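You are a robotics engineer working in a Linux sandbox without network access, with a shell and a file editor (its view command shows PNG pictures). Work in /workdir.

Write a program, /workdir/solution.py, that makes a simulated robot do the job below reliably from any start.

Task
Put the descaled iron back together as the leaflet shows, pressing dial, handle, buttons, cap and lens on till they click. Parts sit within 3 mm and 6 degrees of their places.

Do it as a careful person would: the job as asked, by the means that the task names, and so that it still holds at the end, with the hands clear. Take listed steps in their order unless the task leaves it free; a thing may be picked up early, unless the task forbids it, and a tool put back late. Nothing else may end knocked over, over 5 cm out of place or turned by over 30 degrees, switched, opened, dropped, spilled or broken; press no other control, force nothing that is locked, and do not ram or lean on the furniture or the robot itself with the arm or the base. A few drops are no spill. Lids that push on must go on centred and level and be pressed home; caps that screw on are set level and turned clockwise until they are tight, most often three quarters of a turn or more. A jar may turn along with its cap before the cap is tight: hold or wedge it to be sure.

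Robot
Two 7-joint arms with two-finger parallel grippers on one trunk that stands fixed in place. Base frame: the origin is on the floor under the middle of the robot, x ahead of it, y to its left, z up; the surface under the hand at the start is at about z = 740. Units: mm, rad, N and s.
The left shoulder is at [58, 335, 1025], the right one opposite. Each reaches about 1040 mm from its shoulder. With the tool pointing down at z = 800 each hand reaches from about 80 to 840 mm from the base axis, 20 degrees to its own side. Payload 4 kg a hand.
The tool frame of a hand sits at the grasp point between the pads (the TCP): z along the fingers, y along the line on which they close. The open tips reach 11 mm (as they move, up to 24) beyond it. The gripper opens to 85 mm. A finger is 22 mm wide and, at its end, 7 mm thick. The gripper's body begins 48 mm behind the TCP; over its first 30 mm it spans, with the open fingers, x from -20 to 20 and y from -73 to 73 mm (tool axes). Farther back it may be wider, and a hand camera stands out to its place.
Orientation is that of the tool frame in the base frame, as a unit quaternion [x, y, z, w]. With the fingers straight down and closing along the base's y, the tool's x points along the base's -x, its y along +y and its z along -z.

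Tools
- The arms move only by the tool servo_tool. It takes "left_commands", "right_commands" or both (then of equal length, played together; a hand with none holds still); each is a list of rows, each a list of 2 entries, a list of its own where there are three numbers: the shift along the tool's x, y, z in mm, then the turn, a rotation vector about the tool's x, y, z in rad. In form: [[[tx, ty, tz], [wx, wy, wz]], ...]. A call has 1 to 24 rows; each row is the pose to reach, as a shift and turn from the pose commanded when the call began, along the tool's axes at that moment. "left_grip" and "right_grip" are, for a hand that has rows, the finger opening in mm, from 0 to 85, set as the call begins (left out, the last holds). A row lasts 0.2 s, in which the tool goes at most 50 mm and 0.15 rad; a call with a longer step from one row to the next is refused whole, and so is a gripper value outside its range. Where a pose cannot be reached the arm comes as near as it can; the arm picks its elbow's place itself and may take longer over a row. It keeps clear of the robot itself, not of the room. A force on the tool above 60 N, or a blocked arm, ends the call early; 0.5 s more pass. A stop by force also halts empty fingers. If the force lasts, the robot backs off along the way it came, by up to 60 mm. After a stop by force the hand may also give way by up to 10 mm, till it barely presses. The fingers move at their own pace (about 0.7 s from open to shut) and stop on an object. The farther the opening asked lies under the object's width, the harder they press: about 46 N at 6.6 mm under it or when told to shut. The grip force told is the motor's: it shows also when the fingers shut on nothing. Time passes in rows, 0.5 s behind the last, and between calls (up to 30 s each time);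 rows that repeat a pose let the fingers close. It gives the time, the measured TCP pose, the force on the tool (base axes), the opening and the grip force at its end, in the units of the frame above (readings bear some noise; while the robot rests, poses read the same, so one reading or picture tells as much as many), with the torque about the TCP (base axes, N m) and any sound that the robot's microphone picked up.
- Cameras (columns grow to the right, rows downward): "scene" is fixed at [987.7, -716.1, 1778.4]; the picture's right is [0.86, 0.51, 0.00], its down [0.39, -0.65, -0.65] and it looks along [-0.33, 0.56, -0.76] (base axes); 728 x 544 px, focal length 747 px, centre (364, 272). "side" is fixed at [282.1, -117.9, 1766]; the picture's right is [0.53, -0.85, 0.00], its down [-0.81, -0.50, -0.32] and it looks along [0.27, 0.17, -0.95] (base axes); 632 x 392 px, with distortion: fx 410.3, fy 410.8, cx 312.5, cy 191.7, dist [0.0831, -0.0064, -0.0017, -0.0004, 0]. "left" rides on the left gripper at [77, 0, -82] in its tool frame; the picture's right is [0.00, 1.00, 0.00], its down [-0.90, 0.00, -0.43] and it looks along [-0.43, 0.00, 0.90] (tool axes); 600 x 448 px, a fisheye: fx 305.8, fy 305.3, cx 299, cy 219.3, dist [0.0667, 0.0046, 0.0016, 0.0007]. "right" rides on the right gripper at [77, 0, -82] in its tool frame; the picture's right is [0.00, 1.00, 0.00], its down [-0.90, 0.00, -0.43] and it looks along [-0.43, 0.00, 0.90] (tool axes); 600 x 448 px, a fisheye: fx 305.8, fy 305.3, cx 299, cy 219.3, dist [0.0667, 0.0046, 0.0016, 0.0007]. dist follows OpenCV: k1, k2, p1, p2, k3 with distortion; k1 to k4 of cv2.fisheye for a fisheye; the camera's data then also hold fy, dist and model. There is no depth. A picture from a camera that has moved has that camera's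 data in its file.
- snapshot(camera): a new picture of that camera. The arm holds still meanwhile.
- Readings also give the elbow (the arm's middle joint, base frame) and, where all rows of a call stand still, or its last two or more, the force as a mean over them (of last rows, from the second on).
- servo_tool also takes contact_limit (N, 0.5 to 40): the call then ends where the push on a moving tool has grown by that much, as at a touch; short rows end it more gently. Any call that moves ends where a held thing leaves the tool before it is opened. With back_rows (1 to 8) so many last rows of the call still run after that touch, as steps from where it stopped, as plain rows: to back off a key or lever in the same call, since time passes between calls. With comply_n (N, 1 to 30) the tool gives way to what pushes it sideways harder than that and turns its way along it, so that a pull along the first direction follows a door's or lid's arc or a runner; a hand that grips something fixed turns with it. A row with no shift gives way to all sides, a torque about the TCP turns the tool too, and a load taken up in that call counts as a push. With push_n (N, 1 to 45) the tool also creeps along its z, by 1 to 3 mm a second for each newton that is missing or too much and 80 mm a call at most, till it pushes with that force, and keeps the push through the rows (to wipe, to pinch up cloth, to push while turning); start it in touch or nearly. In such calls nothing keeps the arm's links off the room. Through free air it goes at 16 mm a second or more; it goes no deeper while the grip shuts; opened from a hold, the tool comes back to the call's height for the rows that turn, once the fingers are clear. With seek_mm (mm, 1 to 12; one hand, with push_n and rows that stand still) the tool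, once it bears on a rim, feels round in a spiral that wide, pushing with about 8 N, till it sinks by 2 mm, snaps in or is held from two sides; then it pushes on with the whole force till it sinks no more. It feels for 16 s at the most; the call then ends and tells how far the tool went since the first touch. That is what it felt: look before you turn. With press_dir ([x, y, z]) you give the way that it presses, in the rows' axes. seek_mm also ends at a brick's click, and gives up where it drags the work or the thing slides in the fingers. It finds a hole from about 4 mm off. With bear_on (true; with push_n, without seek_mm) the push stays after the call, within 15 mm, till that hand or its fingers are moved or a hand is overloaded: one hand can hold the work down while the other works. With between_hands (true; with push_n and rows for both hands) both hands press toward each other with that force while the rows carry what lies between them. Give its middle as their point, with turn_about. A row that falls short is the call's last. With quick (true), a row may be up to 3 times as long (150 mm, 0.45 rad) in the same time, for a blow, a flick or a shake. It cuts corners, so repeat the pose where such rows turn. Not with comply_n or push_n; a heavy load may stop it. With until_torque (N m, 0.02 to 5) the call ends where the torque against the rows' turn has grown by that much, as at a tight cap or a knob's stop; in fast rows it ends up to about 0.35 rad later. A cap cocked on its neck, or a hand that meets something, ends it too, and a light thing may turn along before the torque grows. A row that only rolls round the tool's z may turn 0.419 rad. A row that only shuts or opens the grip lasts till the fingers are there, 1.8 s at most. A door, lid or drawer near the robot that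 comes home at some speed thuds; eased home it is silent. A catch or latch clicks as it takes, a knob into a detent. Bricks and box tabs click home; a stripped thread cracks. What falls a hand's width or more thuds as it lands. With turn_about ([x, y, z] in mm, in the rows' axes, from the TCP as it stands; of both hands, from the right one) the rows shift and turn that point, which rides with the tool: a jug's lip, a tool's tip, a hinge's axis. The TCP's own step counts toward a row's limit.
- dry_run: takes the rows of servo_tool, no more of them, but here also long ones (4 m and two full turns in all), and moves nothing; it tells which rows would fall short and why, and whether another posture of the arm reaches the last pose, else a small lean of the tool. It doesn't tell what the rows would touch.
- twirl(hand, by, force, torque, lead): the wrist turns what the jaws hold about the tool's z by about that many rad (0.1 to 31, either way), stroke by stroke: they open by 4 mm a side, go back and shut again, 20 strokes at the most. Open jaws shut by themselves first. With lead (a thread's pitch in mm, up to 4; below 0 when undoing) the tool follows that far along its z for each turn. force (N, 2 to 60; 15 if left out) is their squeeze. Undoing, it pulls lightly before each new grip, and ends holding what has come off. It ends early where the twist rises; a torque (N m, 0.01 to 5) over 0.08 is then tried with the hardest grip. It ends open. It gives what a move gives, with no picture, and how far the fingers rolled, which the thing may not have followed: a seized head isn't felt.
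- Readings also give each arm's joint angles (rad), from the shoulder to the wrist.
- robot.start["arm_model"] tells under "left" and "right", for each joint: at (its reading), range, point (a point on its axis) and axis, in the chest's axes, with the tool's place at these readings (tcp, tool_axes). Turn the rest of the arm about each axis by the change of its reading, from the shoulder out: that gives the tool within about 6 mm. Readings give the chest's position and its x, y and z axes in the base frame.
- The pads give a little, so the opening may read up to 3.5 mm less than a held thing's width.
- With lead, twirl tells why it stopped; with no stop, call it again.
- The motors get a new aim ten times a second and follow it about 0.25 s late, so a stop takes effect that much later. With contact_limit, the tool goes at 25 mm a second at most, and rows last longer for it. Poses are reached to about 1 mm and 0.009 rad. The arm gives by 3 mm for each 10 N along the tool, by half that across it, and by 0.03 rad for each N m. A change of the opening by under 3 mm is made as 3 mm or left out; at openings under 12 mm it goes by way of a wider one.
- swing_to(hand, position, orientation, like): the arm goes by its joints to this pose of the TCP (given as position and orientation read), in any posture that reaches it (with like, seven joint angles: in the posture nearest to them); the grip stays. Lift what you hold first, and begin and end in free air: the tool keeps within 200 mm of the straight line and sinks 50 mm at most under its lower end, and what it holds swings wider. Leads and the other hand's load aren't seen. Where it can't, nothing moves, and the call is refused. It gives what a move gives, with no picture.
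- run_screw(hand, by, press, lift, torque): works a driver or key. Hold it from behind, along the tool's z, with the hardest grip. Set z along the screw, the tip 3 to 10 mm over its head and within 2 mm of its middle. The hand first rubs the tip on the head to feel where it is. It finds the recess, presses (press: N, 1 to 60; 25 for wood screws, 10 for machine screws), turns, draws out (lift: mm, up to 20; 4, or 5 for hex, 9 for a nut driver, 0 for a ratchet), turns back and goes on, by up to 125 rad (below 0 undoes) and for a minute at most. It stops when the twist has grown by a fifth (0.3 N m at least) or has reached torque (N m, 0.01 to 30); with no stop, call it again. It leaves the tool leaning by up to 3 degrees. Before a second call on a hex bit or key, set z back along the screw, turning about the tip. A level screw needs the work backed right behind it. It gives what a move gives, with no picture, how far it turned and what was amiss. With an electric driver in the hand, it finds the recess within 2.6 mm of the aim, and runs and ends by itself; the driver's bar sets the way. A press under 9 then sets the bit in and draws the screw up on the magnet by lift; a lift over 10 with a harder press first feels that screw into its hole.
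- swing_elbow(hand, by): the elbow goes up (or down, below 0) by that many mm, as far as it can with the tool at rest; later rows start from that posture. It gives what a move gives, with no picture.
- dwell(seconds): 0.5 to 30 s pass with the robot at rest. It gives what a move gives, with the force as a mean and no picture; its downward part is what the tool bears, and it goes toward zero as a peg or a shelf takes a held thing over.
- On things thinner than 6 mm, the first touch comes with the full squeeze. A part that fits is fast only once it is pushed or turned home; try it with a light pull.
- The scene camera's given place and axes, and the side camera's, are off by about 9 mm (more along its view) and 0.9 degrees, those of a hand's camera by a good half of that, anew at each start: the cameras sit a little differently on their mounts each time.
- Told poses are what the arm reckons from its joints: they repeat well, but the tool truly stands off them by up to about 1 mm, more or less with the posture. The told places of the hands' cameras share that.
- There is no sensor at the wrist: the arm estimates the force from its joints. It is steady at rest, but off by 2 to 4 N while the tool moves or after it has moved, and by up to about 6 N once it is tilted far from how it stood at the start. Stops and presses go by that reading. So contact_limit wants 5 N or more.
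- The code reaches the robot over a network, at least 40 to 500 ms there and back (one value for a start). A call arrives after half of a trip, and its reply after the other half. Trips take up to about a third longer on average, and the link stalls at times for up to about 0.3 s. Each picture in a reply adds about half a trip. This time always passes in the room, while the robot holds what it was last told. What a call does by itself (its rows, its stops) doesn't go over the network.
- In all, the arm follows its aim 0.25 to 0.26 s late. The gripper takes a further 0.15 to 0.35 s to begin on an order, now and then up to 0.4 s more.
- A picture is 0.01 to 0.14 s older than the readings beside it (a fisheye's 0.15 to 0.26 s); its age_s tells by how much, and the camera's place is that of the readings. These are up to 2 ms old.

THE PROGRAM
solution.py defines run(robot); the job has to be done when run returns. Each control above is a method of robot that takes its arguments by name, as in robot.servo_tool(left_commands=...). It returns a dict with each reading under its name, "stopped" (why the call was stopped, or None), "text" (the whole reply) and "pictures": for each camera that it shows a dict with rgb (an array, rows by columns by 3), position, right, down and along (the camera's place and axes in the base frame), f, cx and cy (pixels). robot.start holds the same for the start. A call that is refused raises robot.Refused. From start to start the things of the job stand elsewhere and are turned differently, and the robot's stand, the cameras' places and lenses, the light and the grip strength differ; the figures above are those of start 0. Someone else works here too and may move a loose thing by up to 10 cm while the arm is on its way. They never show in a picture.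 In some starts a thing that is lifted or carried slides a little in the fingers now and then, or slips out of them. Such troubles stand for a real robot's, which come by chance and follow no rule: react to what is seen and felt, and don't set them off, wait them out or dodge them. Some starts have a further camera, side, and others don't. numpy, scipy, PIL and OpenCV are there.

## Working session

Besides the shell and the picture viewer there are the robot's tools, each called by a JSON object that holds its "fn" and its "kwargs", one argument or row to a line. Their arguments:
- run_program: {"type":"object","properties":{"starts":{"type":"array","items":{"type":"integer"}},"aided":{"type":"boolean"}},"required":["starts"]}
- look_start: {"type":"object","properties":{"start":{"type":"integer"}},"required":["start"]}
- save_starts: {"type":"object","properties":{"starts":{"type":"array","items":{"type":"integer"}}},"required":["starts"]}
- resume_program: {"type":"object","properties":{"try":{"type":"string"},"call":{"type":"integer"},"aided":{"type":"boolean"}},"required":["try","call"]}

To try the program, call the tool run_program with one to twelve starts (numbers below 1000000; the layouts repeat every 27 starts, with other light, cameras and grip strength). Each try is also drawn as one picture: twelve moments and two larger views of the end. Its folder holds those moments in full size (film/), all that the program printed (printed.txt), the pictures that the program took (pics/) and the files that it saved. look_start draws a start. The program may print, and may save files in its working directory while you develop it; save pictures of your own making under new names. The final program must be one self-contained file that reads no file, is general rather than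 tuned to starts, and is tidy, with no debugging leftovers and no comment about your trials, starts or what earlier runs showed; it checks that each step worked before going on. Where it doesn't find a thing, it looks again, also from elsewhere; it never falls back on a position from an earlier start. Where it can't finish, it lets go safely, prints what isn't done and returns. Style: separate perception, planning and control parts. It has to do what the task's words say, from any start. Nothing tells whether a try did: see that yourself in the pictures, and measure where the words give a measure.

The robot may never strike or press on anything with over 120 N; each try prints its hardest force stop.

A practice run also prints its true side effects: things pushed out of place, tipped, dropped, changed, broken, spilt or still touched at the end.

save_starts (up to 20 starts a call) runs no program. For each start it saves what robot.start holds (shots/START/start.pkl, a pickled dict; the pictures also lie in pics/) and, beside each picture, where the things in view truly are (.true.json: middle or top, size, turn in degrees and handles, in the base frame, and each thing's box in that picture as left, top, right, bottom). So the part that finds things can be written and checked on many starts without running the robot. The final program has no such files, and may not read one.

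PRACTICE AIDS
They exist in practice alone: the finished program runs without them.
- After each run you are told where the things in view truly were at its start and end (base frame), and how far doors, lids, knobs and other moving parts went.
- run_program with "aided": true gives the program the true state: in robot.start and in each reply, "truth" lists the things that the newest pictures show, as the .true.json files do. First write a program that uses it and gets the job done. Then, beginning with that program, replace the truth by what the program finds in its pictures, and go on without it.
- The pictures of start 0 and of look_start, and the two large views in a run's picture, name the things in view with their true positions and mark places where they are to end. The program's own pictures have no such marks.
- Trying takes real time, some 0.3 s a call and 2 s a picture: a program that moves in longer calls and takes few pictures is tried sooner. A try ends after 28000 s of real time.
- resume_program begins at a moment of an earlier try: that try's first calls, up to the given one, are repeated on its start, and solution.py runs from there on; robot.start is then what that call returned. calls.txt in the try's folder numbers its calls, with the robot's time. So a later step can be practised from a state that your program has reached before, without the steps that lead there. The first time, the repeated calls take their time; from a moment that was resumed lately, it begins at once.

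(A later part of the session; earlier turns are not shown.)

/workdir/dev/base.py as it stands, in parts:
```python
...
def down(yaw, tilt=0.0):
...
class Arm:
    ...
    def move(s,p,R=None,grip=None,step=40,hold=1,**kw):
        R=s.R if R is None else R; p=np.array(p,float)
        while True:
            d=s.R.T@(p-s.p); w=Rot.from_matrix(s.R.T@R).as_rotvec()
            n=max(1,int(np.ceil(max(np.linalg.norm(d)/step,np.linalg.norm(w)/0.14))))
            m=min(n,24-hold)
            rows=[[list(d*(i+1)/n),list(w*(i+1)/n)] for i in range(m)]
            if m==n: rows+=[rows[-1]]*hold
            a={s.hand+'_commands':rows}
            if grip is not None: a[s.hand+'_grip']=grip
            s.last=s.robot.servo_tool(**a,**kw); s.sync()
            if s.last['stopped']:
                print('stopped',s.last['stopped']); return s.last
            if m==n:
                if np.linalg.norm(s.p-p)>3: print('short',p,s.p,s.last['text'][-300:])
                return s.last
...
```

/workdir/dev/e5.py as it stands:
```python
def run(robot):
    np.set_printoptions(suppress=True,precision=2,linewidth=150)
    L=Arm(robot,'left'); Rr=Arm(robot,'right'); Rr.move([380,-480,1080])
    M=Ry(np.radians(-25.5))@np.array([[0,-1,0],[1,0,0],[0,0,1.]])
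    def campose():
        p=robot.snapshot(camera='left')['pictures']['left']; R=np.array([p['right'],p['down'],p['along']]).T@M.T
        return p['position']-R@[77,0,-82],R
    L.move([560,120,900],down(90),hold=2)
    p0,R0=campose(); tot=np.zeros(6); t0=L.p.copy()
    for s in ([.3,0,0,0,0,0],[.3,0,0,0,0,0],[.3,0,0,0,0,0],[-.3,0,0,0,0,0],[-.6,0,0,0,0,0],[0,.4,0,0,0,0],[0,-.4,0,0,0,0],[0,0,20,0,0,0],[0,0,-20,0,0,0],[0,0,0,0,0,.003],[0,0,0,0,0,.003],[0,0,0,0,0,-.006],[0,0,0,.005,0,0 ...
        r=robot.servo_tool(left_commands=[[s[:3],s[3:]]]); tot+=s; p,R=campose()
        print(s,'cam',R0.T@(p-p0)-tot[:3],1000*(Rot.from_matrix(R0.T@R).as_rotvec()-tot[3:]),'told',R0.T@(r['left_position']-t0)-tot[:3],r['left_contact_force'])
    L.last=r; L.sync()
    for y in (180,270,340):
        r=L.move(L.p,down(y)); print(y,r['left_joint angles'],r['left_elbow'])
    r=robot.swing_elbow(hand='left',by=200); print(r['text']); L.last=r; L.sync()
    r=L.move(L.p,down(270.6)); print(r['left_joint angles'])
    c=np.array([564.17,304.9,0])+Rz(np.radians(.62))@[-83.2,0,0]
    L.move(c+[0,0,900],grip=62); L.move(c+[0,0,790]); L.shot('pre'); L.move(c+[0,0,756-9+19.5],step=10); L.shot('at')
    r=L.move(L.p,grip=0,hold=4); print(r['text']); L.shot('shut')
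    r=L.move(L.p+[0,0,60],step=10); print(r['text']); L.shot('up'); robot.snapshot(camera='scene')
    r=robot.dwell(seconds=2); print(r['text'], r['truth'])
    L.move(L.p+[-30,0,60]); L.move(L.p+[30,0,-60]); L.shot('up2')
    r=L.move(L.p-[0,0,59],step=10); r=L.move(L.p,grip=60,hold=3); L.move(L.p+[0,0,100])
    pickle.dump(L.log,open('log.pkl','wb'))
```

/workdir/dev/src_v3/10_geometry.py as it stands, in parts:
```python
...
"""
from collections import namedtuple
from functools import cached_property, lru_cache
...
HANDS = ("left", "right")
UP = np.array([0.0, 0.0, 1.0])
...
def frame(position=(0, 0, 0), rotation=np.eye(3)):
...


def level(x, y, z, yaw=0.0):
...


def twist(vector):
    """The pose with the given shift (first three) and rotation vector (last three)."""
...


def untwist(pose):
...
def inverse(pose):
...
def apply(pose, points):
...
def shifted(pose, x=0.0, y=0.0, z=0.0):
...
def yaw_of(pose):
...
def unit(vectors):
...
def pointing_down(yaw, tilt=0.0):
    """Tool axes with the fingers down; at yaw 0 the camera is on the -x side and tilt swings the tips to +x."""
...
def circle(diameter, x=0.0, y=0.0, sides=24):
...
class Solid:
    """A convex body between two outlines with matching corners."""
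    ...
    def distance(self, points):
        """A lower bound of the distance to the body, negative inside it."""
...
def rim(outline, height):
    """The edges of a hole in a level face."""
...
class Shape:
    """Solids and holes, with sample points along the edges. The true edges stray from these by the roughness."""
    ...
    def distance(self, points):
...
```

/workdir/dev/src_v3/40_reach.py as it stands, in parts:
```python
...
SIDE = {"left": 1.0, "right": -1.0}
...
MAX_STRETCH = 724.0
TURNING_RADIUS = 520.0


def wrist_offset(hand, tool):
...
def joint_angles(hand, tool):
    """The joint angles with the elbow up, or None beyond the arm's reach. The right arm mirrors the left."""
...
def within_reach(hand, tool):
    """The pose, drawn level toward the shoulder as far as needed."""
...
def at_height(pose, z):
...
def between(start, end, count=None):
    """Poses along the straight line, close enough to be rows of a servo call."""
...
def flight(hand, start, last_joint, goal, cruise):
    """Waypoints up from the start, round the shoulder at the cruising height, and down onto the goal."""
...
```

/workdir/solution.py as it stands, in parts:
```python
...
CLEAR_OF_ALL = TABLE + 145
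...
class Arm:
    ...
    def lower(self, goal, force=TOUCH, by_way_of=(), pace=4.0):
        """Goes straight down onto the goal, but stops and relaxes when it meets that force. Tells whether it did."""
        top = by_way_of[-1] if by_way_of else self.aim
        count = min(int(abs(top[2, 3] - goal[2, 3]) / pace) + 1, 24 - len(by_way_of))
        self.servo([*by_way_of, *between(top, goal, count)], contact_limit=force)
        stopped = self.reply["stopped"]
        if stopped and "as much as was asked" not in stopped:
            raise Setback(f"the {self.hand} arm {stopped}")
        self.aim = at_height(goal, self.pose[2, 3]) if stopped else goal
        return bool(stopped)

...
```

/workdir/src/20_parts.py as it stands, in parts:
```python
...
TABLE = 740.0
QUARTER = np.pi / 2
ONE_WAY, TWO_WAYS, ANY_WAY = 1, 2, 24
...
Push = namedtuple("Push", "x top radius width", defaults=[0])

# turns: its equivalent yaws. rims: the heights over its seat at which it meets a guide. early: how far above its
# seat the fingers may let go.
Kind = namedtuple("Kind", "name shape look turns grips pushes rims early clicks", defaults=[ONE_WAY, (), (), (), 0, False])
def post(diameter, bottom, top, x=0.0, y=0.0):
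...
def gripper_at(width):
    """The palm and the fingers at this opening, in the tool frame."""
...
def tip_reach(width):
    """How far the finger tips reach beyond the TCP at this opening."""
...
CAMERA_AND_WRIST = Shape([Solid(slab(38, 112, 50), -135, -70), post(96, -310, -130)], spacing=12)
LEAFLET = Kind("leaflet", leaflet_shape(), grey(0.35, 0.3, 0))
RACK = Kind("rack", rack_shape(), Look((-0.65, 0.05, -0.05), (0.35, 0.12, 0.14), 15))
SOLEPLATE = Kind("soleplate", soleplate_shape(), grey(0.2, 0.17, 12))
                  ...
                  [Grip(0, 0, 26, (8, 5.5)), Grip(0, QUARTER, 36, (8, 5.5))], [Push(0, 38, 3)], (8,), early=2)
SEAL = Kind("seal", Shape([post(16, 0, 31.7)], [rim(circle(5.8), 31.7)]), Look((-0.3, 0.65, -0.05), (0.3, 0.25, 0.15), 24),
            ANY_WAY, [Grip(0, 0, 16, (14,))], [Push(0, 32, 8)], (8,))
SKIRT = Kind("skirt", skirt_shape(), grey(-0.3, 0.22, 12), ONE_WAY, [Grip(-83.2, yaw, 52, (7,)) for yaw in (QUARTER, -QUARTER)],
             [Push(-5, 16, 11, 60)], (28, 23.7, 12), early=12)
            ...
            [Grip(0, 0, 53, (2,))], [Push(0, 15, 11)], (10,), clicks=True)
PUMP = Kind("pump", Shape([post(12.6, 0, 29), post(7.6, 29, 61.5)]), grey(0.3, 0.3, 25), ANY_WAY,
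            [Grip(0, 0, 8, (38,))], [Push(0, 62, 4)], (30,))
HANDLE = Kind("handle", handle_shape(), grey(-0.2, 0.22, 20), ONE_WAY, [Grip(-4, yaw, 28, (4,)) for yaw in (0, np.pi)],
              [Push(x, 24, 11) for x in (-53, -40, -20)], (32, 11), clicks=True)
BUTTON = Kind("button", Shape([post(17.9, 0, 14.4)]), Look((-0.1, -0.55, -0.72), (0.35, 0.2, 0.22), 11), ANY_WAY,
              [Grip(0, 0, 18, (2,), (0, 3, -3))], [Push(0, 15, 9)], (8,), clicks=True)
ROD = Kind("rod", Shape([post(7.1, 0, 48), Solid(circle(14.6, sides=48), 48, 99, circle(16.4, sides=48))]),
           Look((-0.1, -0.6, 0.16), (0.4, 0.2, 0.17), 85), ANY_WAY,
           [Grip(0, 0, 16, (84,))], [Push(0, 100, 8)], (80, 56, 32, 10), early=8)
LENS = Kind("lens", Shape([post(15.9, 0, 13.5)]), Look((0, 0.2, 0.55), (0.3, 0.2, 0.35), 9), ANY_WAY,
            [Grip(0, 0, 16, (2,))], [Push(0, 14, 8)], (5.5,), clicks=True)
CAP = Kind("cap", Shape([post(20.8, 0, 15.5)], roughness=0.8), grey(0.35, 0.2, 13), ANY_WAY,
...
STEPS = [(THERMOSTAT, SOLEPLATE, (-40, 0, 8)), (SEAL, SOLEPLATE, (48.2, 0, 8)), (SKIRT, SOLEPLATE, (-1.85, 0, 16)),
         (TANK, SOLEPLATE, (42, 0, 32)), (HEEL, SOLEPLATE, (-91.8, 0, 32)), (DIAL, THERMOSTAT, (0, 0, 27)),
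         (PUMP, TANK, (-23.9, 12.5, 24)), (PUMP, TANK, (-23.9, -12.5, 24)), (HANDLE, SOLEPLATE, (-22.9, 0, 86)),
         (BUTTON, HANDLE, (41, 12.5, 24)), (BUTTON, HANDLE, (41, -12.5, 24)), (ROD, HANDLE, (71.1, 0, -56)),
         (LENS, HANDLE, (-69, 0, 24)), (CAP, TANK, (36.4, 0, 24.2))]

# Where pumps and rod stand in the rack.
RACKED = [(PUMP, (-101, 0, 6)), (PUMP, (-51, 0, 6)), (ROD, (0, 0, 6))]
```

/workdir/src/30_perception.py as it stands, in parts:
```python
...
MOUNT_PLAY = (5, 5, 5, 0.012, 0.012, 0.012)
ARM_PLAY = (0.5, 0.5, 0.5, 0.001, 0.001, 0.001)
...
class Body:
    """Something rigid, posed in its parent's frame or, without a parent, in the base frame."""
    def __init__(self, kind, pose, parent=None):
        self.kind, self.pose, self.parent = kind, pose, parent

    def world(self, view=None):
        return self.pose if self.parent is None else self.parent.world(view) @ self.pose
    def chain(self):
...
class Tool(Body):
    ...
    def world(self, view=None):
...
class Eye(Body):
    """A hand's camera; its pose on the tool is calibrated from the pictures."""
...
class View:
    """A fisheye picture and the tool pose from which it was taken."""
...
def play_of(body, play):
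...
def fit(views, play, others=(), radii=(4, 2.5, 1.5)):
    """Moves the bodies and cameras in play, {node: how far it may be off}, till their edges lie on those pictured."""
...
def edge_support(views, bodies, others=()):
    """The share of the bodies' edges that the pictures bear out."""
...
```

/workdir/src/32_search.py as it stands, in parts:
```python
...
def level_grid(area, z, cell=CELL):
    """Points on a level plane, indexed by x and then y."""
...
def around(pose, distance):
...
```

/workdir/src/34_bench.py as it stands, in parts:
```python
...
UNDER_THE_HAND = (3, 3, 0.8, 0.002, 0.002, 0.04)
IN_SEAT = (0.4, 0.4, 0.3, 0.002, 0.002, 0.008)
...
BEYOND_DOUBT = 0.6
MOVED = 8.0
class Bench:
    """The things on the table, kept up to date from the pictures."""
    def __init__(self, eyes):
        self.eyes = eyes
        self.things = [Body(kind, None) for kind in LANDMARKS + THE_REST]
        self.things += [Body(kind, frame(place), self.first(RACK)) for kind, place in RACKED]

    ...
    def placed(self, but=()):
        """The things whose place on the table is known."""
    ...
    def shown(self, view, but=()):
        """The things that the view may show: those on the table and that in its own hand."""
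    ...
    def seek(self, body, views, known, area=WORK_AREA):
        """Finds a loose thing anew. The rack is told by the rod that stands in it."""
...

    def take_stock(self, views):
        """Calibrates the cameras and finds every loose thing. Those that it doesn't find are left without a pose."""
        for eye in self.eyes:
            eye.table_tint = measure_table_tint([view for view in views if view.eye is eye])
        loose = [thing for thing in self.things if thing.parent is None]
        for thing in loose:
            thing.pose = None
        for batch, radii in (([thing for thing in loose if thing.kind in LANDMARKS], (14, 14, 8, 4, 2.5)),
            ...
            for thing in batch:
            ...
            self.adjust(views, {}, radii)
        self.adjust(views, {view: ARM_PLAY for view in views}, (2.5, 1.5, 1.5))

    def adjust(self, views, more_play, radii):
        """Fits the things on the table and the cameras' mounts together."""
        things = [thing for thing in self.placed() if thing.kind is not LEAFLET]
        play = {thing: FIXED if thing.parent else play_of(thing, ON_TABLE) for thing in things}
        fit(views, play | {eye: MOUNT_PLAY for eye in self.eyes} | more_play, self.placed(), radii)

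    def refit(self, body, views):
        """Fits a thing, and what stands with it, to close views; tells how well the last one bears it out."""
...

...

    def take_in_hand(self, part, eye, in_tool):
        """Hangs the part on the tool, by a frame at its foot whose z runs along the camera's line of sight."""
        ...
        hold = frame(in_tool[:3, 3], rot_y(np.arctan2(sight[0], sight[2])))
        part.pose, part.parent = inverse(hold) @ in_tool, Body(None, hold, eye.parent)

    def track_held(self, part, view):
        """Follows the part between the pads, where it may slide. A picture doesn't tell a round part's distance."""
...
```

```bash
cd /workdir && python3 - <<'EOF'
p='src/20_parts.py'; s=open(p).read()
s=s.replace("Shape([post(16, 0, 31.7)], [rim(circle(5.8), 31.7)])","Shape([post(15.8, 0, 30.4)], [rim(circle(5.9), 31.8)])")
s=s.replace("Shape([post(12.6, 0, 29), post(7.6, 29, 61.5)])","Shape([post(12.6, 1, 29.7), post(7.4, 29.7, 61)])")
s=s.replace("Shape([post(17.9, 0, 14.4)])","Shape([post(17.6, 0, 13.9)])")
s=s.replace("Shape([post(7.1, 0, 48), Solid(circle(14.6, sides=48), 48, 99, circle(16.4, sides=48))]),\n           Look","Shape([post(7.1, 0, 48), post(15.7, 48, 98.2)]), Look").replace("(0.4, 0.2, 0.17), 85), ANY_WAY,\n           [Grip","(0.4, 0.2, 0.17), 85),\n           ANY_WAY, [Grip")
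s=s.replace("Shape([post(15.9, 0, 13.5)])","Shape([post(15.7, 0, 12.8)])")
s=s.replace("(80, 56, 32, 10), early=8","(56, 80, 32, 10), early=8")
s=s.replace("(5.5,), clicks","(5,), clicks")
s=s.replace("[Push(x, 24, 11) for x in (-53, -40, -20)]","[Push(x, 24, 11) for x in (-54, -42, -60, -25)]")
s=s.replace('''# turns: its equivalent yaws. rims: the heights over its seat at which it meets a guide. early: how far above its
# seat the fingers may let go.''','''# turns: its equivalent yaws. rims: the heights over its seat at which it meets a guide, first the one on which it
# lands when off centre. early: how far above its seat the fingers may let go.''')
open(p,'w').write(s)

p='src/30_perception.py'; s=open(p).read()
s=s.replace('''        self.kind, self.pose, self.parent = kind, pose, parent

''','''        self.kind = kind
        self.put(pose, parent)

    def put(self, pose, parent=None):
        self.pose, self.seat, self.parent = pose, pose, parent

''')
open(p,'w').write(s)

p='src/34_bench.py'; s=open(p).read()
s=s.replace('''        self.eyes = eyes
''','''        self.eyes, self.table = eyes, None
''')
s=s.replace('''        self.adjust(views, {view: ARM_PLAY for view in views}, (2.5, 1.5, 1.5))
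''','''        self.adjust(views, {view: ARM_PLAY for view in views}, (2.5, 1.5, 1.5))
        footprints = [apply(thing.world(), thing.kind.shape.solids[0].low)[:, :2] for thing in self.placed()]
        self.table = cv2.convexHull(np.vstack(footprints + [self.table]).astype(np.float32)).reshape(-1, 2)
''').replace("self.eyes, self.table = eyes, None","self.eyes, self.table = eyes, np.array([WORK_AREA.mean(0)])")
s=s.replace('''        """Fits the things on the table and the cameras' mounts together."""''','''        """Fits the things on the table and, while the large ones lie apart, the cameras' mounts with them."""''')
s=s.replace('''        fit(views, play | {eye: MOUNT_PLAY for eye in self.eyes} | more_play, self.placed(), radii)
''','''        play |= {eye: MOUNT_PLAY for eye in self.eyes if self.first(SKIRT).parent is None}
        if things:
            fit(views, play | more_play, self.placed(), radii)

    def free_spots(self, part, near):
        """Places between the things where the table has room for the part, the nearest first."""
        reach, spots = part.kind.shape.reach, level_grid(WORK_AREA, TABLE + 3, 30).reshape(-1, 3)
        room = np.min([thing.kind.shape.distance(apply(inverse(thing.world()), spots)) for thing in self.placed([part])], axis=0)
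        spots = [spot for spot in spots[room > reach + 25, :2] if cv2.pointPolygonTest(self.table, tuple(spot), True) > reach / 2]
        return sorted(spots, key=lambda spot: np.linalg.norm(spot - near))
''')
i=s.index('    def refit'); j=s.index('    def take_in_hand')
s=s[:i]+'''    def refit(self, group, views):
        """Fits a thing, and what it carries, to close views; tells how well the last of them bears it out."""
        root = group[0]
        root.pose = level(*root.pose[:2, 3], TABLE, yaw_of(root.pose))
        play = {root: play_of(root, UNDER_THE_HAND) * (1, 1, len(views) > 1, 1, 1, 1)}
        for part in group[1:]:
            part.pose, play[part] = part.seat, play_of(part, IN_SEAT)
        fit(views, play, self.shown(views[-1]), (7, 3, 2, 1.5))
        return edge_support(views[-1:], group, self.shown(views[-1]))

    def track(self, body, views):
        """Follows a thing in close views. Tells whether it stands where it was thought to, None if it is lost."""
        group, before = self.group(body.chain()[-1]), body.world()
        support, poses = self.refit(group, views), [part.pose for part in group]
        if support < BEYOND_DOUBT:
            found = self.seek(group[0], views[-1:], self.shown(views[-1], group), around(poses[0], 130))
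            if found and self.refit(group, views[-1:]) > support + 0.15:
                return False
            for part, pose in zip(group, poses):
                part.pose = pose
        return np.linalg.norm((body.world() - before)[:2, 3]) < MOVED if support > LEAST_SUPPORT else None

'''+s[j:]
s=s.replace("part.pose, part.parent = inverse(hold) @ in_tool, Body(None, hold, eye.parent)","part.put(inverse(hold) @ in_tool, Body(None, hold, eye.parent))")
open(p,'w').write(s)

p='src/40_reach.py'; s=open(p).read()
s=s.replace("TURNING_RADIUS = 520.0\n","TURNING_RADIUS = 520.0\nCLEAR_OF_ALL = TABLE + 145\n")
s+='''

def route(hand, start, last_joint, goal, load, obstacles):
    """The lowest flight on which the hand and its load (points in the tool frame) pass over the obstacles."""
    points = np.vstack([gripper_at(0).corners, gripper_at(85).corners, CAMERA_AND_WRIST.points, load])
    hang = -min((points @ pose[2, :3]).min() for pose in (start, goal))
    options = []
    for extra in (0, 50, 100, 150):
        waypoints = flight(hand, start, last_joint, goal, CLEAR_OF_ALL + hang + extra)
        swept = np.vstack([apply(pose, points) for pose in waypoints if pose[2, 3] > CLEAR_OF_ALL + hang - 1])
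        gaps = [body.kind.shape.distance(apply(inverse(body.world()), swept)).min() for body in obstacles]
        options.append((min(gaps + [20]), waypoints))
    return max(options, key=lambda option: option[0])[1]
'''
open(p,'w').write(s)
EOF
cat > src/45_grasps.py <<'EOF'


# ======================================================================================
# Planning: where and how to hold and to press
# ======================================================================================

TILTS = np.radians([0, -7, 7, -14, 14, -21, 21, -28, 28, -35, 35, -42])
OPEN_BY, LET_GO_BY = 14, 5
LIFT = 45
AWKWARD = 60

# Where a part is to go: its pose, the height over it from which it has to go straight down, and how early the
# fingers may let go.
Goal = namedtuple("Goal", "pose lift early", defaults=[LIFT, 0])

# One part's way to a goal: the tool's pose in the part's frame, and which of its equivalent turns is meant where.
Transfer = namedtuple("Transfer", "cost hand width grasp source_turn goal_turn early")


def posture_cost(hand, tool):
    angles = joint_angles(hand, tool)
    if angles is None or abs(angles[6]) > 2.8 or angles[5] > 1.95 or angles[3] > 2.45 or SIDE[hand] * tool[1, 3] < -260:
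        return np.inf
    stretch = np.linalg.norm(wrist_offset(hand, tool))
    return (max(stretch - 660, 0) / 20) ** 2 + 30 * max(abs(angles[6]) - 2.2, 0) ** 2 + 0.05 * angles[6] ** 2


def crowding_cost(tool, width, obstacles):
    """Grows as the hand comes near things, and is infinite where it would touch one."""
    gripper, cost = gripper_at(round(width)), 0.0
    points = apply(tool, np.vstack([gripper.points[::2], CAMERA_AND_WRIST.points]))
    for body in obstacles:
        shape, pose, doubt = body.kind.shape, body.world(), 10 * (body.kind is LEAFLET)
        local = apply(inverse(pose), points)
        local = local[((local > shape.corners.min(0) - 8 - doubt) & (local < shape.corners.max(0) + 8 + doubt)).all(1)]
        if len(local):
            gap = min(shape.distance(local).min(), gripper.distance(apply(inverse(tool) @ pose, shape.points[::3])).min()) - doubt
            if gap < 0.5:
                return np.inf
            cost += max(8 / gap - 1, 0) + max(6 - gap, 0)
    return cost


def cheapest_turn(hand, goal, turns, grasp, width, obstacles, like=None):
    """Of a goal's equivalent turns, the one best suited to the grasp: (cost, turn, how early to let go)."""
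    options = []
    for turn in (level(0, 0, 0, 2 * np.pi * k / turns) for k in range(turns)):
        tool = goal.pose @ turn @ grasp
        swing = 0 if like is None else np.linalg.norm(untwist(inverse(like) @ tool)[3:])
        options.append((posture_cost(hand, shifted(tool, z=goal.lift)) + swing, turn, tool))
    best = (np.inf, None, 0)
    for cost, turn, tool in sorted(options, key=lambda option: option[0]):
        for height in range(0, goal.early + 1, 2):
            if cost + height < best[0] and posture_cost(hand, tool) < np.inf:
                total = cost + height + crowding_cost(shifted(tool, z=height), width, obstacles)
                best = (total, turn, height) if total < best[0] else best
    return best


def grasps(kind):
    """Every way to hold the part, as (cost, width, tool pose in the part's frame), cheapest first."""
    ways = []
    for grip in kind.grips:
        for tilt, slide, (rank, tips) in product(TILTS, grip.slides, enumerate(grip.tips)):
            height = tips + 7 * np.cos(tilt) + 11 * abs(np.sin(tilt)) - slide * np.sin(tilt)
            pads = frame((grip.x, 0, height), pointing_down(grip.yaw, tilt))
            cost = (np.degrees(tilt) + 3) ** 2 / 100 + abs(slide) / 2 + 3 * rank
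            ways.append((cost, grip.width, pads @ frame((-slide, 0, 7 - tip_reach(grip.width)))))
    return sorted(ways, key=lambda way: way[0])


def plan_transfer(kind, source, goal, obstacles):
    """The best way for one hand to take a part from the source to the goal, or None."""
    best = Transfer(np.inf, *[None] * 6)
    for (cost, width, grasp), hand in product(grasps(kind), HANDS):
        if cost >= best.cost:
            break
        taking = cheapest_turn(hand, Goal(source), kind.turns, grasp, min(width + OPEN_BY, 85), obstacles)
        if cost + taking[0] < best.cost:
            placing = cheapest_turn(hand, goal, kind.turns, grasp, width + LET_GO_BY, obstacles)
            if cost + taking[0] + placing[0] < best.cost:
                best = Transfer(cost + taking[0] + placing[0], hand, width, grasp, taking[1], *placing[1:])
    return best if best.hand else None


def plan_relay(kind, source, goal, spots, obstacles):
    """A first transfer, and the pose on the table at which it ends, from where the goal is in easy reach; or None."""
    for spot, yaw in product(spots[:20], np.arange(0, 2 * np.pi / kind.turns, QUARTER / 2)):
        stop = level(*spot, TABLE, yaw)
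        second = plan_transfer(kind, stop, goal, obstacles)
        first = second and second.cost < AWKWARD and plan_transfer(kind, source, Goal(stop), obstacles)
        if first and first.cost < AWKWARD:
            return first, stop
    return None


def plan_push(part, push, obstacles, preferred, present):
    """The hand, and its pose in the part's frame, with which the finger tips just touch the spot; or None.

    On a broad top the tips lean a little, so that their low edge bears on the very spot."""
    spot, best = frame((push.x, 0, 0)), (np.inf, None)
    goal = Goal(part.world() @ spot, 25 + part.kind.early)
    for hand, tilt in product((preferred, *HANDS), TILTS):
        edge = 11 * np.sign(tilt) * (push.radius > 5)
        cost = (abs(np.degrees(tilt)) - 7 * (push.radius > 5)) ** 2 / 40 + 4 * (hand != preferred)
        if cost < best[0]:
            top = push.top + (0 if edge else push.radius * abs(np.tan(tilt)))
            grasp = frame((0, 0, top), pointing_down(0, tilt)) @ frame((-edge, 0, -tip_reach(push.width)))
            extra, turn, _ = cheapest_turn(hand, goal, TWO_WAYS if push.width else ANY_WAY, grasp, push.width, obstacles, present)
            if cost + extra < best[0]:
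                best = (cost + extra, (hand, spot @ turn @ grasp))
    return best[1]


def pecks(kind, count):
    """Small shifts and turns, spiralling outward, with which a part feels for its guide."""
    for k in range(count):
        radius, angle = 0.33 * np.sqrt(k), 2.4 * k
        turn = 0 if kind.turns == ANY_WAY else np.sin(1.7 * k) * min(0.004 + 0.0005 * k, 0.012)
        yield level(radius * np.cos(angle), radius * np.sin(angle), 0, turn)
EOF
cat > src/50_control.py <<'EOF'


# ======================================================================================
# Control
# ======================================================================================

ROWS_PER_CALL = 20
TOUCH = 7.0
GIVE = np.array([0.15, 0.15, 0.6])


class Setback(Exception):
    """A step did not go as planned and may be tried again."""


class Arm:
    """Moves one hand and keeps its latest readings. Rows count from the commanded pose, tracked here as the aim."""

    def __init__(self, robot, hand):
        self.robot, self.hand, self.reply = robot, hand, robot.start
        self.eye = Eye()
        self.bias = np.zeros(3)
        self.first_view = self.view_of(robot.start["pictures"][hand])
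        self.aim = self.pose
        self.load, self.parked, self.clicks = None, False, 0

    def call(self, control, **arguments):
        try:
            self.reply = getattr(self.robot, control)(**arguments)
        except self.robot.Refused as refusal:
            raise Setback(f"a move of the {self.hand} arm was refused: {refusal}") from None
        sounds = [line for line in self.reply["text"].splitlines() if line.startswith("heard")]
        self.clicks += any("snap" in line or "click" in line for line in sounds)
        return self.reply

    def reading(self, name):
        return np.array(self.reply[f"{self.hand}_{name}"], float)

    @property
    def pose(self):
        return frame(self.reading("position") + self.bias, Rotation.from_quat(self.reading("orientation")).as_matrix())

    @property
    def width(self):
        return float(self.reading("width"))

    @property
    def grasp(self):
        """The tool's pose in the frame of the part that it holds."""
        return inverse(self.load.parent.pose @ self.load.pose)

    def view_of(self, picture):
        view = View(self.eye, picture, self.width)
        self.bias += (view.pose[:3, 3] - self.pose[:3, 3]) * (0.5 if self.bias.any() else 1)
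        return view

    def settle(self):
        """Lets the free arm come to rest, and squares the aim with where it stands."""
        self.call("dwell", seconds=0.5)
        miss = untwist(inverse(self.aim) @ self.pose)
        self.aim = self.aim @ twist(miss * (0.6 if np.linalg.norm(miss * (1, 1, 1, 100, 100, 100)) < 1.3 else 1))

    def look(self):
        self.settle()
        return self.view_of(self.call("snapshot", camera=self.hand)["pictures"][self.hand])

    def servo(self, poses, grip=None, bearing=False, **options):
        """One servo call through these poses. Tells whether the hand arrived, or bears on something as it should."""
        steps = [untwist(inverse(self.aim) @ pose).tolist() for pose in poses]
        options[f"{self.hand}_commands"] = [[step[:3], step[3:]] for step in steps]
        if grip is not None:
            options[f"{self.hand}_grip"] = float(np.clip(grip, 0, 85))
        stopped = self.call("servo_tool", **options)["stopped"]
        miss = untwist(inverse(poses[-1]) @ self.pose)
        close = bearing or np.linalg.norm(miss[:3]) < 6 and np.linalg.norm(miss[3:]) < 0.04
        arrived = close and not stopped and "commanded pose" not in self.reply["text"]
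        self.aim, self.parked = poses[-1] if arrived else self.pose, False
        if stopped and "as much as was asked" not in stopped:
            raise Setback(f"the {self.hand} arm {stopped}")
        return arrived

    def rows_through(self, waypoints):
        rows = [self.aim]
        for waypoint in waypoints:
            rows += between(rows[-1], waypoint)
        return rows[1:]

    def follow(self, waypoints, grip=None):
        rows = self.rows_through(waypoints)
        rows = [row for row, before in zip(rows, [self.aim] + rows) if not np.allclose(row, before, atol=1e-6)] or rows[-1:]
        return all(self.servo(rows[first:first + ROWS_PER_CALL], grip) for first in range(0, len(rows), ROWS_PER_CALL))

    def raise_elbow(self):
        if abs(self.reading("joint angles")[2]) > 0.35:
            self.call("swing_elbow", hand=self.hand, by=300)
            self.aim = self.pose

    def fly(self, goal, obstacles, grip=None):
        """Goes to the goal with the fingers and their load above all that lies on the table."""
        goal = within_reach(self.hand, goal)
        load = apply(inverse(self.grasp), self.load.kind.shape.corners) if self.load else np.zeros((0, 3))
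        for _ in range(3):
            if self.follow(route(self.hand, self.aim, self.reading("joint angles")[6], goal, load, obstacles), grip):
                return
            self.raise_elbow()
        raise Setback(f"the {self.hand} arm falls short of its goal")

    def park(self, obstacles):
        if not self.parked:
            side = SIDE[self.hand]
            self.fly(frame((450, 520 * side, TABLE + 250), pointing_down(np.pi * side)), obstacles)
            self.raise_elbow()
            self.parked = True

    def plumb(self, top, height):
        """Waypoints straight up or down from a pose, as far as the arm's reach allows."""
        return [within_reach(self.hand, shifted(top, z=z)) for z in np.linspace(0, height, int(abs(height) / 25) + 2)]

    def rise(self, height):
        self.follow(self.plumb(self.aim, height)[1:])

    def descend_to(self, goal, grip=None):
        """Goes level to above the goal, and then straight down."""
        self.follow(self.plumb(goal, max(self.aim[2, 3] - goal[2, 3], 0))[::-1], grip)

    def set_grip(self, width):
        self.servo([self.aim], grip=width)

    def relax(self):
        """Takes the load off what the hand bears on."""
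        if self.pose[2, 3] - self.aim[2, 3] > 1.5:
            self.servo(between(self.aim, at_height(self.aim, self.pose[2, 3]), 3), bearing=True)

    def feel_down(self, goal, depth, force=TOUCH, hop=0.0):
        """Goes, after a hop, over the goal and down to that depth under it, but only till it meets the force.

        Gives the height over the goal at which it came to rest."""
        top, bottom = at_height(goal, self.aim[2, 3] + hop), shifted(goal, z=-depth)
        rows = self.rows_through([shifted(self.aim, z=hop)] * bool(hop) + [top, top])
        rows += between(top, bottom, min(int(abs(top[2, 3] - bottom[2, 3]) / 4) + 1, 24 - len(rows)))
        if self.servo(rows, bearing=True, contact_limit=force):
            self.relax()
        else:
            self.aim = at_height(goal, self.pose[2, 3])
        return self.pose[2, 3] - goal[2, 3]

    def bear_down(self, goal, forces, until_click):
        """Presses with each force in turn, giving way sideways, till the tool is at the goal or something clicks."""
        unloaded, clicks = self.reading("contact_force"), self.clicks
        for force in forces:
            aim = shifted(self.aim, *(GIVE * (self.reading("contact_force") - unloaded - force * UP)))
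            aim = at_height(aim, max(aim[2, 3], goal[2, 3] - 6 - 1.2 * GIVE[2] * force))
            self.servo(self.rows_through([aim] * 4), bearing=True)
            gap = self.pose[2, 3] - goal[2, 3]
            if gap < -4 or (self.clicks > clicks if until_click else gap < 1):
                break
        self.relax()
EOF
cat > src/60_job.py <<'EOF'


# ======================================================================================
# The job
# ======================================================================================

# Poses of the left hand from which it surveys the table: x, y, height, yaw and tilt in degrees. The right mirrors them.
SURVEYS = [[(600, 410, 250, 90, -15), (620, 110, 250, 90, -15), (640, 150, 220, 180, -20), (570, 170, 170, 270, 15),
            (600, 420, 250, 270, -15)],
           [(690, 380, 210, 135, -15), (500, 460, 200, 180, 0), (470, 200, 190, 225, 0), (660, 40, 210, 130, -20)]]

ATTEMPTS = 5
PECKS_PER_LOOK = (16, 30, 45)
HAND_FORCES = (15, 22)
TIP_FORCES = (12, 20, 28, 36, 44, 50, 53)
ON_RIM, SEATED, HOME = 1.5, 1.5, 2.5


class Job:
    def __init__(self, robot):
        self.arms = {hand: Arm(robot, hand) for hand in HANDS}
        self.bench = Bench([arm.eye for arm in self.arms.values()])
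        self.inserted, self.clicked, self.done = set(), set(), []
        self.last_hand = HANDS[0]

    @property
    def tall_things(self):
        return [thing for thing in self.bench.placed() if thing.kind is LEAFLET]

    @property
    def clicks(self):
        return sum(arm.clicks for arm in self.arms.values())

    def use(self, hand):
        for other in HANDS:
            if other != hand:
                self.arms[other].park(self.tall_things)
        self.last_hand = hand
        return self.arms[hand]

    def survey(self, views=()):
        """Looks over the table with both hands, and again from elsewhere if something is missing."""
        views = list(views)
        for poses in SURVEYS:
            for hand in sorted(HANDS, key=lambda hand: hand != self.last_hand):
                arm, side = self.use(hand), SIDE[hand]
                for x, y, height, yaw, tilt in poses:
                    pose = frame((x, side * y, TABLE + height), pointing_down(side * np.radians(yaw), np.radians(tilt)))
                    arm.fly(pose, self.tall_things, grip=85)
                    views.append(arm.look())
            self.bench.take_stock(views)
            if len(self.bench.placed()) == len(self.bench.things):
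                return

    def confirm(self, body, views):
        if not self.bench.track(body, views):
            raise Setback(f"the {body.kind.name} is not where it was")

    def pick(self, part, plan):
        arm, bench = self.use(plan.hand), self.bench
        grasp = plan.source_turn @ plan.grasp
        arm.fly(shifted(part.world() @ grasp, z=120), self.tall_things, grip=plan.width + OPEN_BY)
        views = [arm.look()]
        self.confirm(part, views)
        arm.descend_to(shifted(part.world() @ grasp, z=min(part.kind.shape.height + 10, 40)))
        views.append(arm.look())
        self.confirm(part, views)
        if arm.feel_down(part.world() @ grasp, 0) > 2.5:
            raise Setback(f"the fingers meet something on their way to the {part.kind.name}")
        arm.set_grip(0)
        if abs(arm.width - plan.width + 1) > 4:
            arm.set_grip(plan.width + OPEN_BY)
            raise Setback(f"the fingers do not get hold of the {part.kind.name}")
        in_tool = inverse(arm.pose) @ part.world() @ plan.source_turn
        in_tool[1, 3] = inverse(plan.grasp)[1, 3]
        bench.take_in_hand(part, arm.eye, in_tool)
        arm.load = part
        arm.rise(LIFT)
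        bench.track_held(part, arm.look())
        return arm

    def let_go(self, arm, pose, carrier=None):
        part, arm.load = arm.load, None
        part.put(pose, carrier)
        arm.set_grip(arm.width + LET_GO_BY + 3 * (part.kind is SEAL))
        arm.rise(35)

    def set_down(self, arm, pose):
        """Stands the held part on the table."""
        arm.fly(shifted(pose @ arm.grasp, z=25), self.tall_things)
        self.bench.track_held(arm.load, arm.look())
        arm.feel_down(pose @ arm.grasp, 8)
        self.let_go(arm, pose)

    def set_aside(self, arm):
        """Puts the held part where it can be taken afresh."""
        part, rack = arm.load, self.bench.first(RACK)
        if part.kind is ROD and rack.pose is not None:
            with suppress(Setback):
                return self.insert(arm, rack, frame(RACKED[-1][1]), RACK_RIMS, 0)
        for spot in self.bench.free_spots(part, arm.pose[:2, 3]):
            goal = Goal(level(*spot, TABLE))
            cost, turn, _ = cheapest_turn(arm.hand, goal, ANY_WAY, arm.grasp, arm.width + OPEN_BY, self.bench.placed(), arm.pose)
            if cost < AWKWARD:
                return self.set_down(arm, goal.pose @ turn)
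        raise Setback(f"there is no room for the {part.kind.name}")

    def gauge(self, arm, place, rim):
        """Touches the rim off centre, which tells how far along the camera's line of sight the held part sits."""
        goal, hold = place @ arm.grasp, arm.load.parent
        error = arm.feel_down(shifted(goal, *(3.5 * goal[:3, 1])), 7 - rim) - rim
        if abs(error) > 6:
            raise Setback(f"the {arm.load.kind.name} does not meet its guide")
        hold.pose = hold.pose @ frame((0, 0, -error / (goal @ hold.pose)[2, 2]))

    def feel_in(self, arm, place, rims, early, count):
        """Takes the held part down its guides to the place. Tells whether it got in."""
        kind, hop = arm.load.kind, 0
        if kind.turns == ANY_WAY:
            self.gauge(arm, place, rims[0])
            hop = 3

        def on_rim(gap):
            return any(abs(gap - rim) < ON_RIM for rim in rims)

        for nudge in pecks(kind, count):
            goal = place @ nudge @ arm.grasp
            gap, hop = arm.feel_down(goal, -early or 7, hop=hop), 3
            for force in HAND_FORCES:
                if early + SEATED < gap < max(rims) and not on_rim(gap):
                    gap = arm.feel_down(goal, GIVE[2] * force - early, force)
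            if gap < early + SEATED or (gap < max(rims) and not on_rim(gap)):
                return True
        return False

    def headroom(self, carrier, seat, rims):
        """How high over its seat a part is clear of the carrier and all that is on it."""
        top = max(part.world()[2, 3] + part.kind.shape.height for part in self.bench.group(carrier.chain()[-1]))
        return max(max(rims) + 20, top - (carrier.world() @ seat)[2, 3] + 3)

    def insert(self, arm, carrier, seat, rims, early):
        """Takes the held part to its seat on the carrier and lets it go there."""
        part, bench, lift = arm.load, self.bench, self.headroom(carrier, seat, rims)

        def place(turn):
            pose = carrier.world() @ seat @ turn
            return level(*pose[:3, 3], yaw_of(pose))

        for count in PECKS_PER_LOOK:
            cost, turn, raised = cheapest_turn(arm.hand, Goal(place(np.eye(4)), lift, early), part.kind.turns, self.plan.grasp,
                                               self.plan.width + LET_GO_BY, bench.placed())
            if turn is None:
                raise Setback(f"the {arm.hand} hand cannot reach the seat of the {part.kind.name}")
            above = shifted(place(turn) @ arm.grasp, z=lift + 20)
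            arm.fly(shifted(above, *(-45 * unit(above[:2, 0]))), self.tall_things)
            views = [arm.look()]
            bench.track_held(part, views[0])
            steady = bench.track(carrier, views)
            if steady:
                arm.descend_to(shifted(place(turn) @ arm.grasp, z=max(rims) + 10))
                views.append(arm.look())
                bench.track_held(part, views[1])
                steady = bench.track(carrier, views)
            if steady is None:
                raise Setback(f"the {carrier.kind.name} is not where it was")
            if steady and self.feel_in(arm, place(turn), rims, raised, count):
                return self.let_go(arm, seat @ turn, carrier)
        raise Setback(f"the {part.kind.name} does not find its guide")

    def fetch(self, part, goal):
        """Picks the part up with a hand that can take it to the goal, if need be after passing it on over the table."""
        for _ in range(2):
            obstacles = self.bench.placed([part])
            self.plan = plan_transfer(part.kind, part.world(), goal, obstacles)
            awkward = self.plan is None or self.plan.cost > AWKWARD
            spots = self.bench.free_spots(part, (500, 0)) if awkward and part.kind is not ROD else []
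            relay = plan_relay(part.kind, part.world(), goal, spots, obstacles)
            if relay is None:
                break
            self.plan = relay[0]
            self.set_down(self.pick(part, self.plan), relay[1] @ self.plan.goal_turn)
        if self.plan is None:
            raise Setback(f"no hand can take the {part.kind.name} to its seat")
        return self.pick(part, self.plan)

    def press(self, part, push):
        """Presses the part home with the finger tips, and feels whether it sits as low as it should."""
        kind, present = part.kind, self.arms[self.last_hand].aim
        plan = plan_push(part, push, self.bench.placed([part]), self.last_hand, present)
        if plan is None:
            raise Setback(f"no hand can press the {kind.name}")
        arm, grasp = self.use(plan[0]), plan[1]
        hover = shifted(part.world() @ grasp, z=kind.early + 22)
        if np.linalg.norm(untwist(inverse(arm.aim) @ hover) * (1, 1, 0, 300, 300, 300)) < 25:
            arm.rise(max(hover[2, 3] - arm.aim[2, 3], 0))
        else:
            arm.fly(shifted(hover, z=40), self.tall_things)
        arm.descend_to(hover, grip=push.width)
        self.confirm(part, [arm.look()])
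        goal, clicks = part.world() @ grasp, self.clicks
        gap = arm.feel_down(goal, 9)
        wants_click = kind.clicks and part not in self.clicked
        if -4 < gap < kind.rims[0] - 1:
            arm.bear_down(goal, TIP_FORCES if wants_click else TIP_FORCES[:-2], wants_click)
            gap = arm.feel_down(goal, 9, hop=3)
        if self.clicks > clicks:
            self.clicked.add(part)
        arm.rise(30)
        return gap

    def mount(self, kind, carrier, seat):
        """One step of the leaflet."""
        waiting = [part for part in self.bench.placed(self.done) if part.kind is kind]
        if not waiting or carrier not in self.bench.placed():
            raise Setback(f"the {carrier.kind.name if waiting else kind.name} is nowhere to be seen")
        part = max(waiting, key=lambda part: part in self.inserted)
        if part not in self.inserted:
            arm = self.fetch(part, Goal(carrier.world() @ seat, self.headroom(carrier, seat, kind.rims), kind.early))
            clicks = self.clicks
            self.insert(arm, carrier, seat, kind.rims, kind.early)
            self.inserted.add(part)
            if self.clicks > clicks:
                self.clicked.add(part)
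        for push in kind.pushes:
            gap = self.press(part, push)
            if part in self.clicked or (abs(gap) < HOME and not kind.clicks):
                return self.done.append(part)
            if not -4 < gap < HOME + 1:
                self.inserted.discard(part)
                part.put(shifted(part.seat, z=gap), carrier) if gap > 0 else part.put(None)
                raise Setback(f"the {kind.name} does not sit in its seat")
        raise Setback(f"the {kind.name} does not go home")

    def free_hands(self):
        """Leaves both hands empty and above the things."""
        for arm in self.arms.values():
            arm.call("dwell", seconds=1.0)
            arm.relax()
            if arm.load and arm.width < 3:
                arm.load.put(None)
                arm.load = None
            if arm.load:
                self.set_aside(arm)

    def assemble(self):
        self.survey(arm.first_view for arm in self.arms.values())
        for kind, on, place in STEPS:
            for attempt in range(ATTEMPTS):
                try:
                    if attempt:
                        self.free_hands()
                        self.survey()
                    self.mount(kind, self.bench.first(on), frame(place))
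                    break
                except Setback as setback:
                    print(f"Setback: {setback}.")
            else:
                return

    def withdraw(self):
        with suppress(Setback):
            self.free_hands()
        for arm in self.arms.values():
            with suppress(Setback):
                arm.park(self.tall_things)


def run(robot):
    job = Job(robot)
    try:
        job.assemble()
    except Setback as setback:
        print(f"Setback: {setback}.")
    job.withdraw()
    missing = [kind.name for kind, _, _ in STEPS[len(job.done):]]
    print(f"Not done: {', '.join(missing)}." if missing else "The iron is back together.")
EOF
sed -i 's/^from collections import namedtuple/from collections import namedtuple\nfrom contextlib import suppress/' src/10_geometry.py
cat >> src/20_parts.py <<'EOF'
RACK_RIMS = (34,)
EOF
sed -i 's/^# Where pumps and rod stand in the rack./# Where pumps and rod stand in the rack, and how high the rim of the rod'"'"'s hole lies over its foot./' src/20_parts.py
cat > dev/t_log.py <<'EOF'

import pickle, traceback, time, sys
np.set_printoptions(suppress=True,precision=1,linewidth=200)
LOG=[]; JOB=[None]; OUT=open('log.txt','w'); NCALL=[0]; REF=[0]; CLOCK=[0]
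def say(*a): print(*a,file=OUT,flush=True)
_print=print
def print(*a,**k):
    _print(*a,**k)
    if not k: _print('!!! c%d'%NCALL[0],*a,file=OUT,flush=True)
def snap_state(view):
    j=JOB[0]; out=[]
    for b in j.bench.shown(view):
        out.append((b.kind.name,b.world(view),'held' if isinstance(b.chain()[-1],Tool) else 'iron' if b.chain()[-1].kind is SOLEPLATE else 'loose'))
    return out
class Spy:
    def __init__(s,r): s.r=r; s.start=r.start; s.Refused=r.Refused; s.last=r.start
    def __getattr__(s,n):
        def f(**k):
            NCALL[0]+=1; s.last=getattr(s.r,n)(**k); CLOCK[0]=s.last['clock']
            if n!='servo_tool':
                h=[l for l in s.last['text'].split('\n') if l.startswith('heard')]
                if h or n=='swing_elbow': say('    c%d'%NCALL[0],n,h)
            return s.last
        return f
_view_of=Arm.view_of
def view_of(self,picture):
    v=_view_of(self,picture); v.n=len(LOG); v.truth=self.robot.last.get('truth'); LOG.append(dict(hand=self.hand,picture=picture,width=self.width,truth=v.truth,clock=self.reply['clock'],call=NCALL[0]))
    if JOB[0] and JOB[0].bench.placed(): keep([v])
    return v
Arm.view_of=view_of
def keep(views):
    for v in views: LOG[v.n].update(state=snap_state(v),mount=v.eye.pose)
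_servo=Arm.servo
def servo(self,poses,grip=None,bearing=False,**o):
    w0=self.width; ok=None
    try:
        ok=_servo(self,poses,grip,bearing,**o); return ok
    finally:
        r=self.reply
        extra=[l for l in r['text'].split('\n') if l and not l.startswith(('clock','left_','right_','chest','truth')) and 'allow a turn' not in l]
        extra=['T' if 'as much as was asked' in l else l for l in extra]; F=self.reading('contact_force')
        if bearing or r['stopped'] or extra or not ok or (grip==0 and self.width>1) or (grip is None and abs(w0-self.width)>1) or np.linalg.norm(F)>6:
            say('    c%d'%NCALL[0],self.hand[0],*[v for k,v in o.items()],'w%.1f'%self.width,'miss',self.pose[:3,3]-poses[-1][:3,3],'z%.1f'%(self.pose[2,3]-REF[0]),'F',F.round().astype(int),'' if ok or r['stopped'] else 'SHORT',' | '.join(extra)[:260])
Arm.servo=servo
def wrap_method(cls,name,after):
    f=getattr(cls,name)
    def g(self,*a,**k):
        st=after(self,None,*a); r=f(self,*a,**k); after(self,[st,r],*a); return r
    setattr(cls,name,g)
def d6(a,b): return (untwist(inverse(a)@b)*[1,1,1,1e3,1e3,1e3]).round(1)
def a_track(b,st,body,views):
    if st is None: return body.world()
    keep(views[-1:]); g=b.group(body.chain()[-1])
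    say('  track',body.kind.name,[v.n for v in views],st[1],d6(st[0],body.world()),'sup%.0f'%(100*edge_support(views[-1:],g,b.shown(views[-1]))))
def a_held(b,st,part,view):
    if st is None: return part.parent.pose
    keep([view]); say('  held',view.n,d6(st[0],part.parent.pose),'sup%.0f'%(100*edge_support([view],[part],b.placed())),'w',LOG[view.n]['width'])
def a_stock(b,st,views):
    if st is None: return time.time()
    keep(views); say('STOCK',[v.n for v in views][::len(views)-1],'%ds'%(time.time()-st[0]),' '.join('%s %s'%(t.kind.name[:4],'MISSING' if t.pose is None else '%d,%d/%d'%(*t.pose[:2,3],np.degrees(yaw_of(t.pose)))) for t in b.things if t.parent is None)); save_log()
def tilt_of(R): return np.degrees(np.arcsin(-R[2,0]))
def a_pick(j,st,part,plan):
    if st is None: REF[0]=0; say('##',part.kind.name,plan.hand,'cost%.0f tilt%.0f early%d'%(plan.cost,tilt_of(plan.grasp),plan.early),'c%d'%NCALL[0],'t%.0f'%CLOCK[0])
_fd=Arm.feel_down
def feel_down(self,goal,*a,**k): REF[0]=goal[2,3]; return _fd(self,goal,*a,**k)
Arm.feel_down=feel_down
def a_gauge(j,st,arm,place,rim):
    if st is None: return arm.load.parent.pose
    say('  GAUGE',arm.load.kind.name,'%.1f'%d6(st[0],arm.load.parent.pose)[2])
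def a_feel(j,st,arm,place,rims,early,count):
    if st is None: return NCALL[0]
    g=place@arm.grasp; o=arm.aim[:3,3]-g[:3,3]; ex=unit(g[:2,0]); ey=g[:2,1]
    say('  FEEL',arm.load.kind.name,st[1],'calls',NCALL[0]-st[0],'gap%.1f'%(arm.pose[2,3]-g[2,3]),'off %.1f %.1f'%(o[:2]@ex,o[:2]@ey),arm.hand)
def a_press(j,st,part,push):
    if st is None: return NCALL[0]
    say('  PRESS',part.kind.name,'x%d'%push.x,'gap%.1f'%st[1],'click',part in j.clicked,j.last_hand,'tilt%.0f'%tilt_of(j.arms[j.last_hand].aim),'c%d'%st[0])
def a_down(j,st,arm,pose):
    if st is None: say('  SET DOWN',arm.load.kind.name,pose[:2,3])
for c,n,f in ((Bench,'track',a_track),(Bench,'track_held',a_held),(Bench,'take_stock',a_stock),(Job,'pick',a_pick),(Job,'gauge',a_gauge),(Job,'feel_in',a_feel),(Job,'press',a_press),(Job,'set_down',a_down)): wrap_method(c,n,f)
def save_log(): pickle.dump(LOG,open('log.pkl','wb'))
_init=Job.__init__
def init(self,r): _init(self,r); JOB[0]=self
Job.__init__=init
_run=run
def run(robot):
    try: _run(Spy(robot))
    except Exception:
        say(traceback.format_exc()); print(traceback.format_exc().splitlines()[-1][:200])
    say('END c%d t%d'%(NCALL[0],CLOCK[0])); save_log()
EOF
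cat dev/p1.py; df -h /workdir | tail -1; du -sh runs
```

```text
exec(open('/workdir/dev/lib.py').read())
for s in range(14):
    eyes,V,B=survey_data(s); t=time.time(); line=[]
    done={SOLEPLATE.name:[b for b in B if b.kind is SOLEPLATE][0]}; loose=list(B)
    for kind,on,seat in LEAFLET:
        b=[b for b in loose if b.kind is kind][0]; loose.remove(b); others=[o for o in B if o is not b]
        tr=plan_transfer(b,done[on.name].world()@frame(seat),others,max(kind.rims),kind.early)
        b.parent=done[on.name]; b.pose=frame(seat); done[kind.name]=b
        if tr is None: line.append(kind.name[:4].upper()+' NONE')
        else: line.append('%s %s%.0f t%.0f%s%s'%(kind.name[:2],tr.hand[0],tr.cost,np.degrees(np.arcsin(-tr.part[0,2])),' s%d'%tr.pads[0,3] if tr.pads[0,3] else '',' e%d'%tr.early if tr.early else ''))
        if kind.clicks or kind.early:
            h,p=plan_push(b,others,'left')
            if h is None: line.append('NOPUSH')
    print(s,'|'.join(line),round(time.time()-t))
/dev/vda        252G  2.4G   79G   3% /
865M	runs
```

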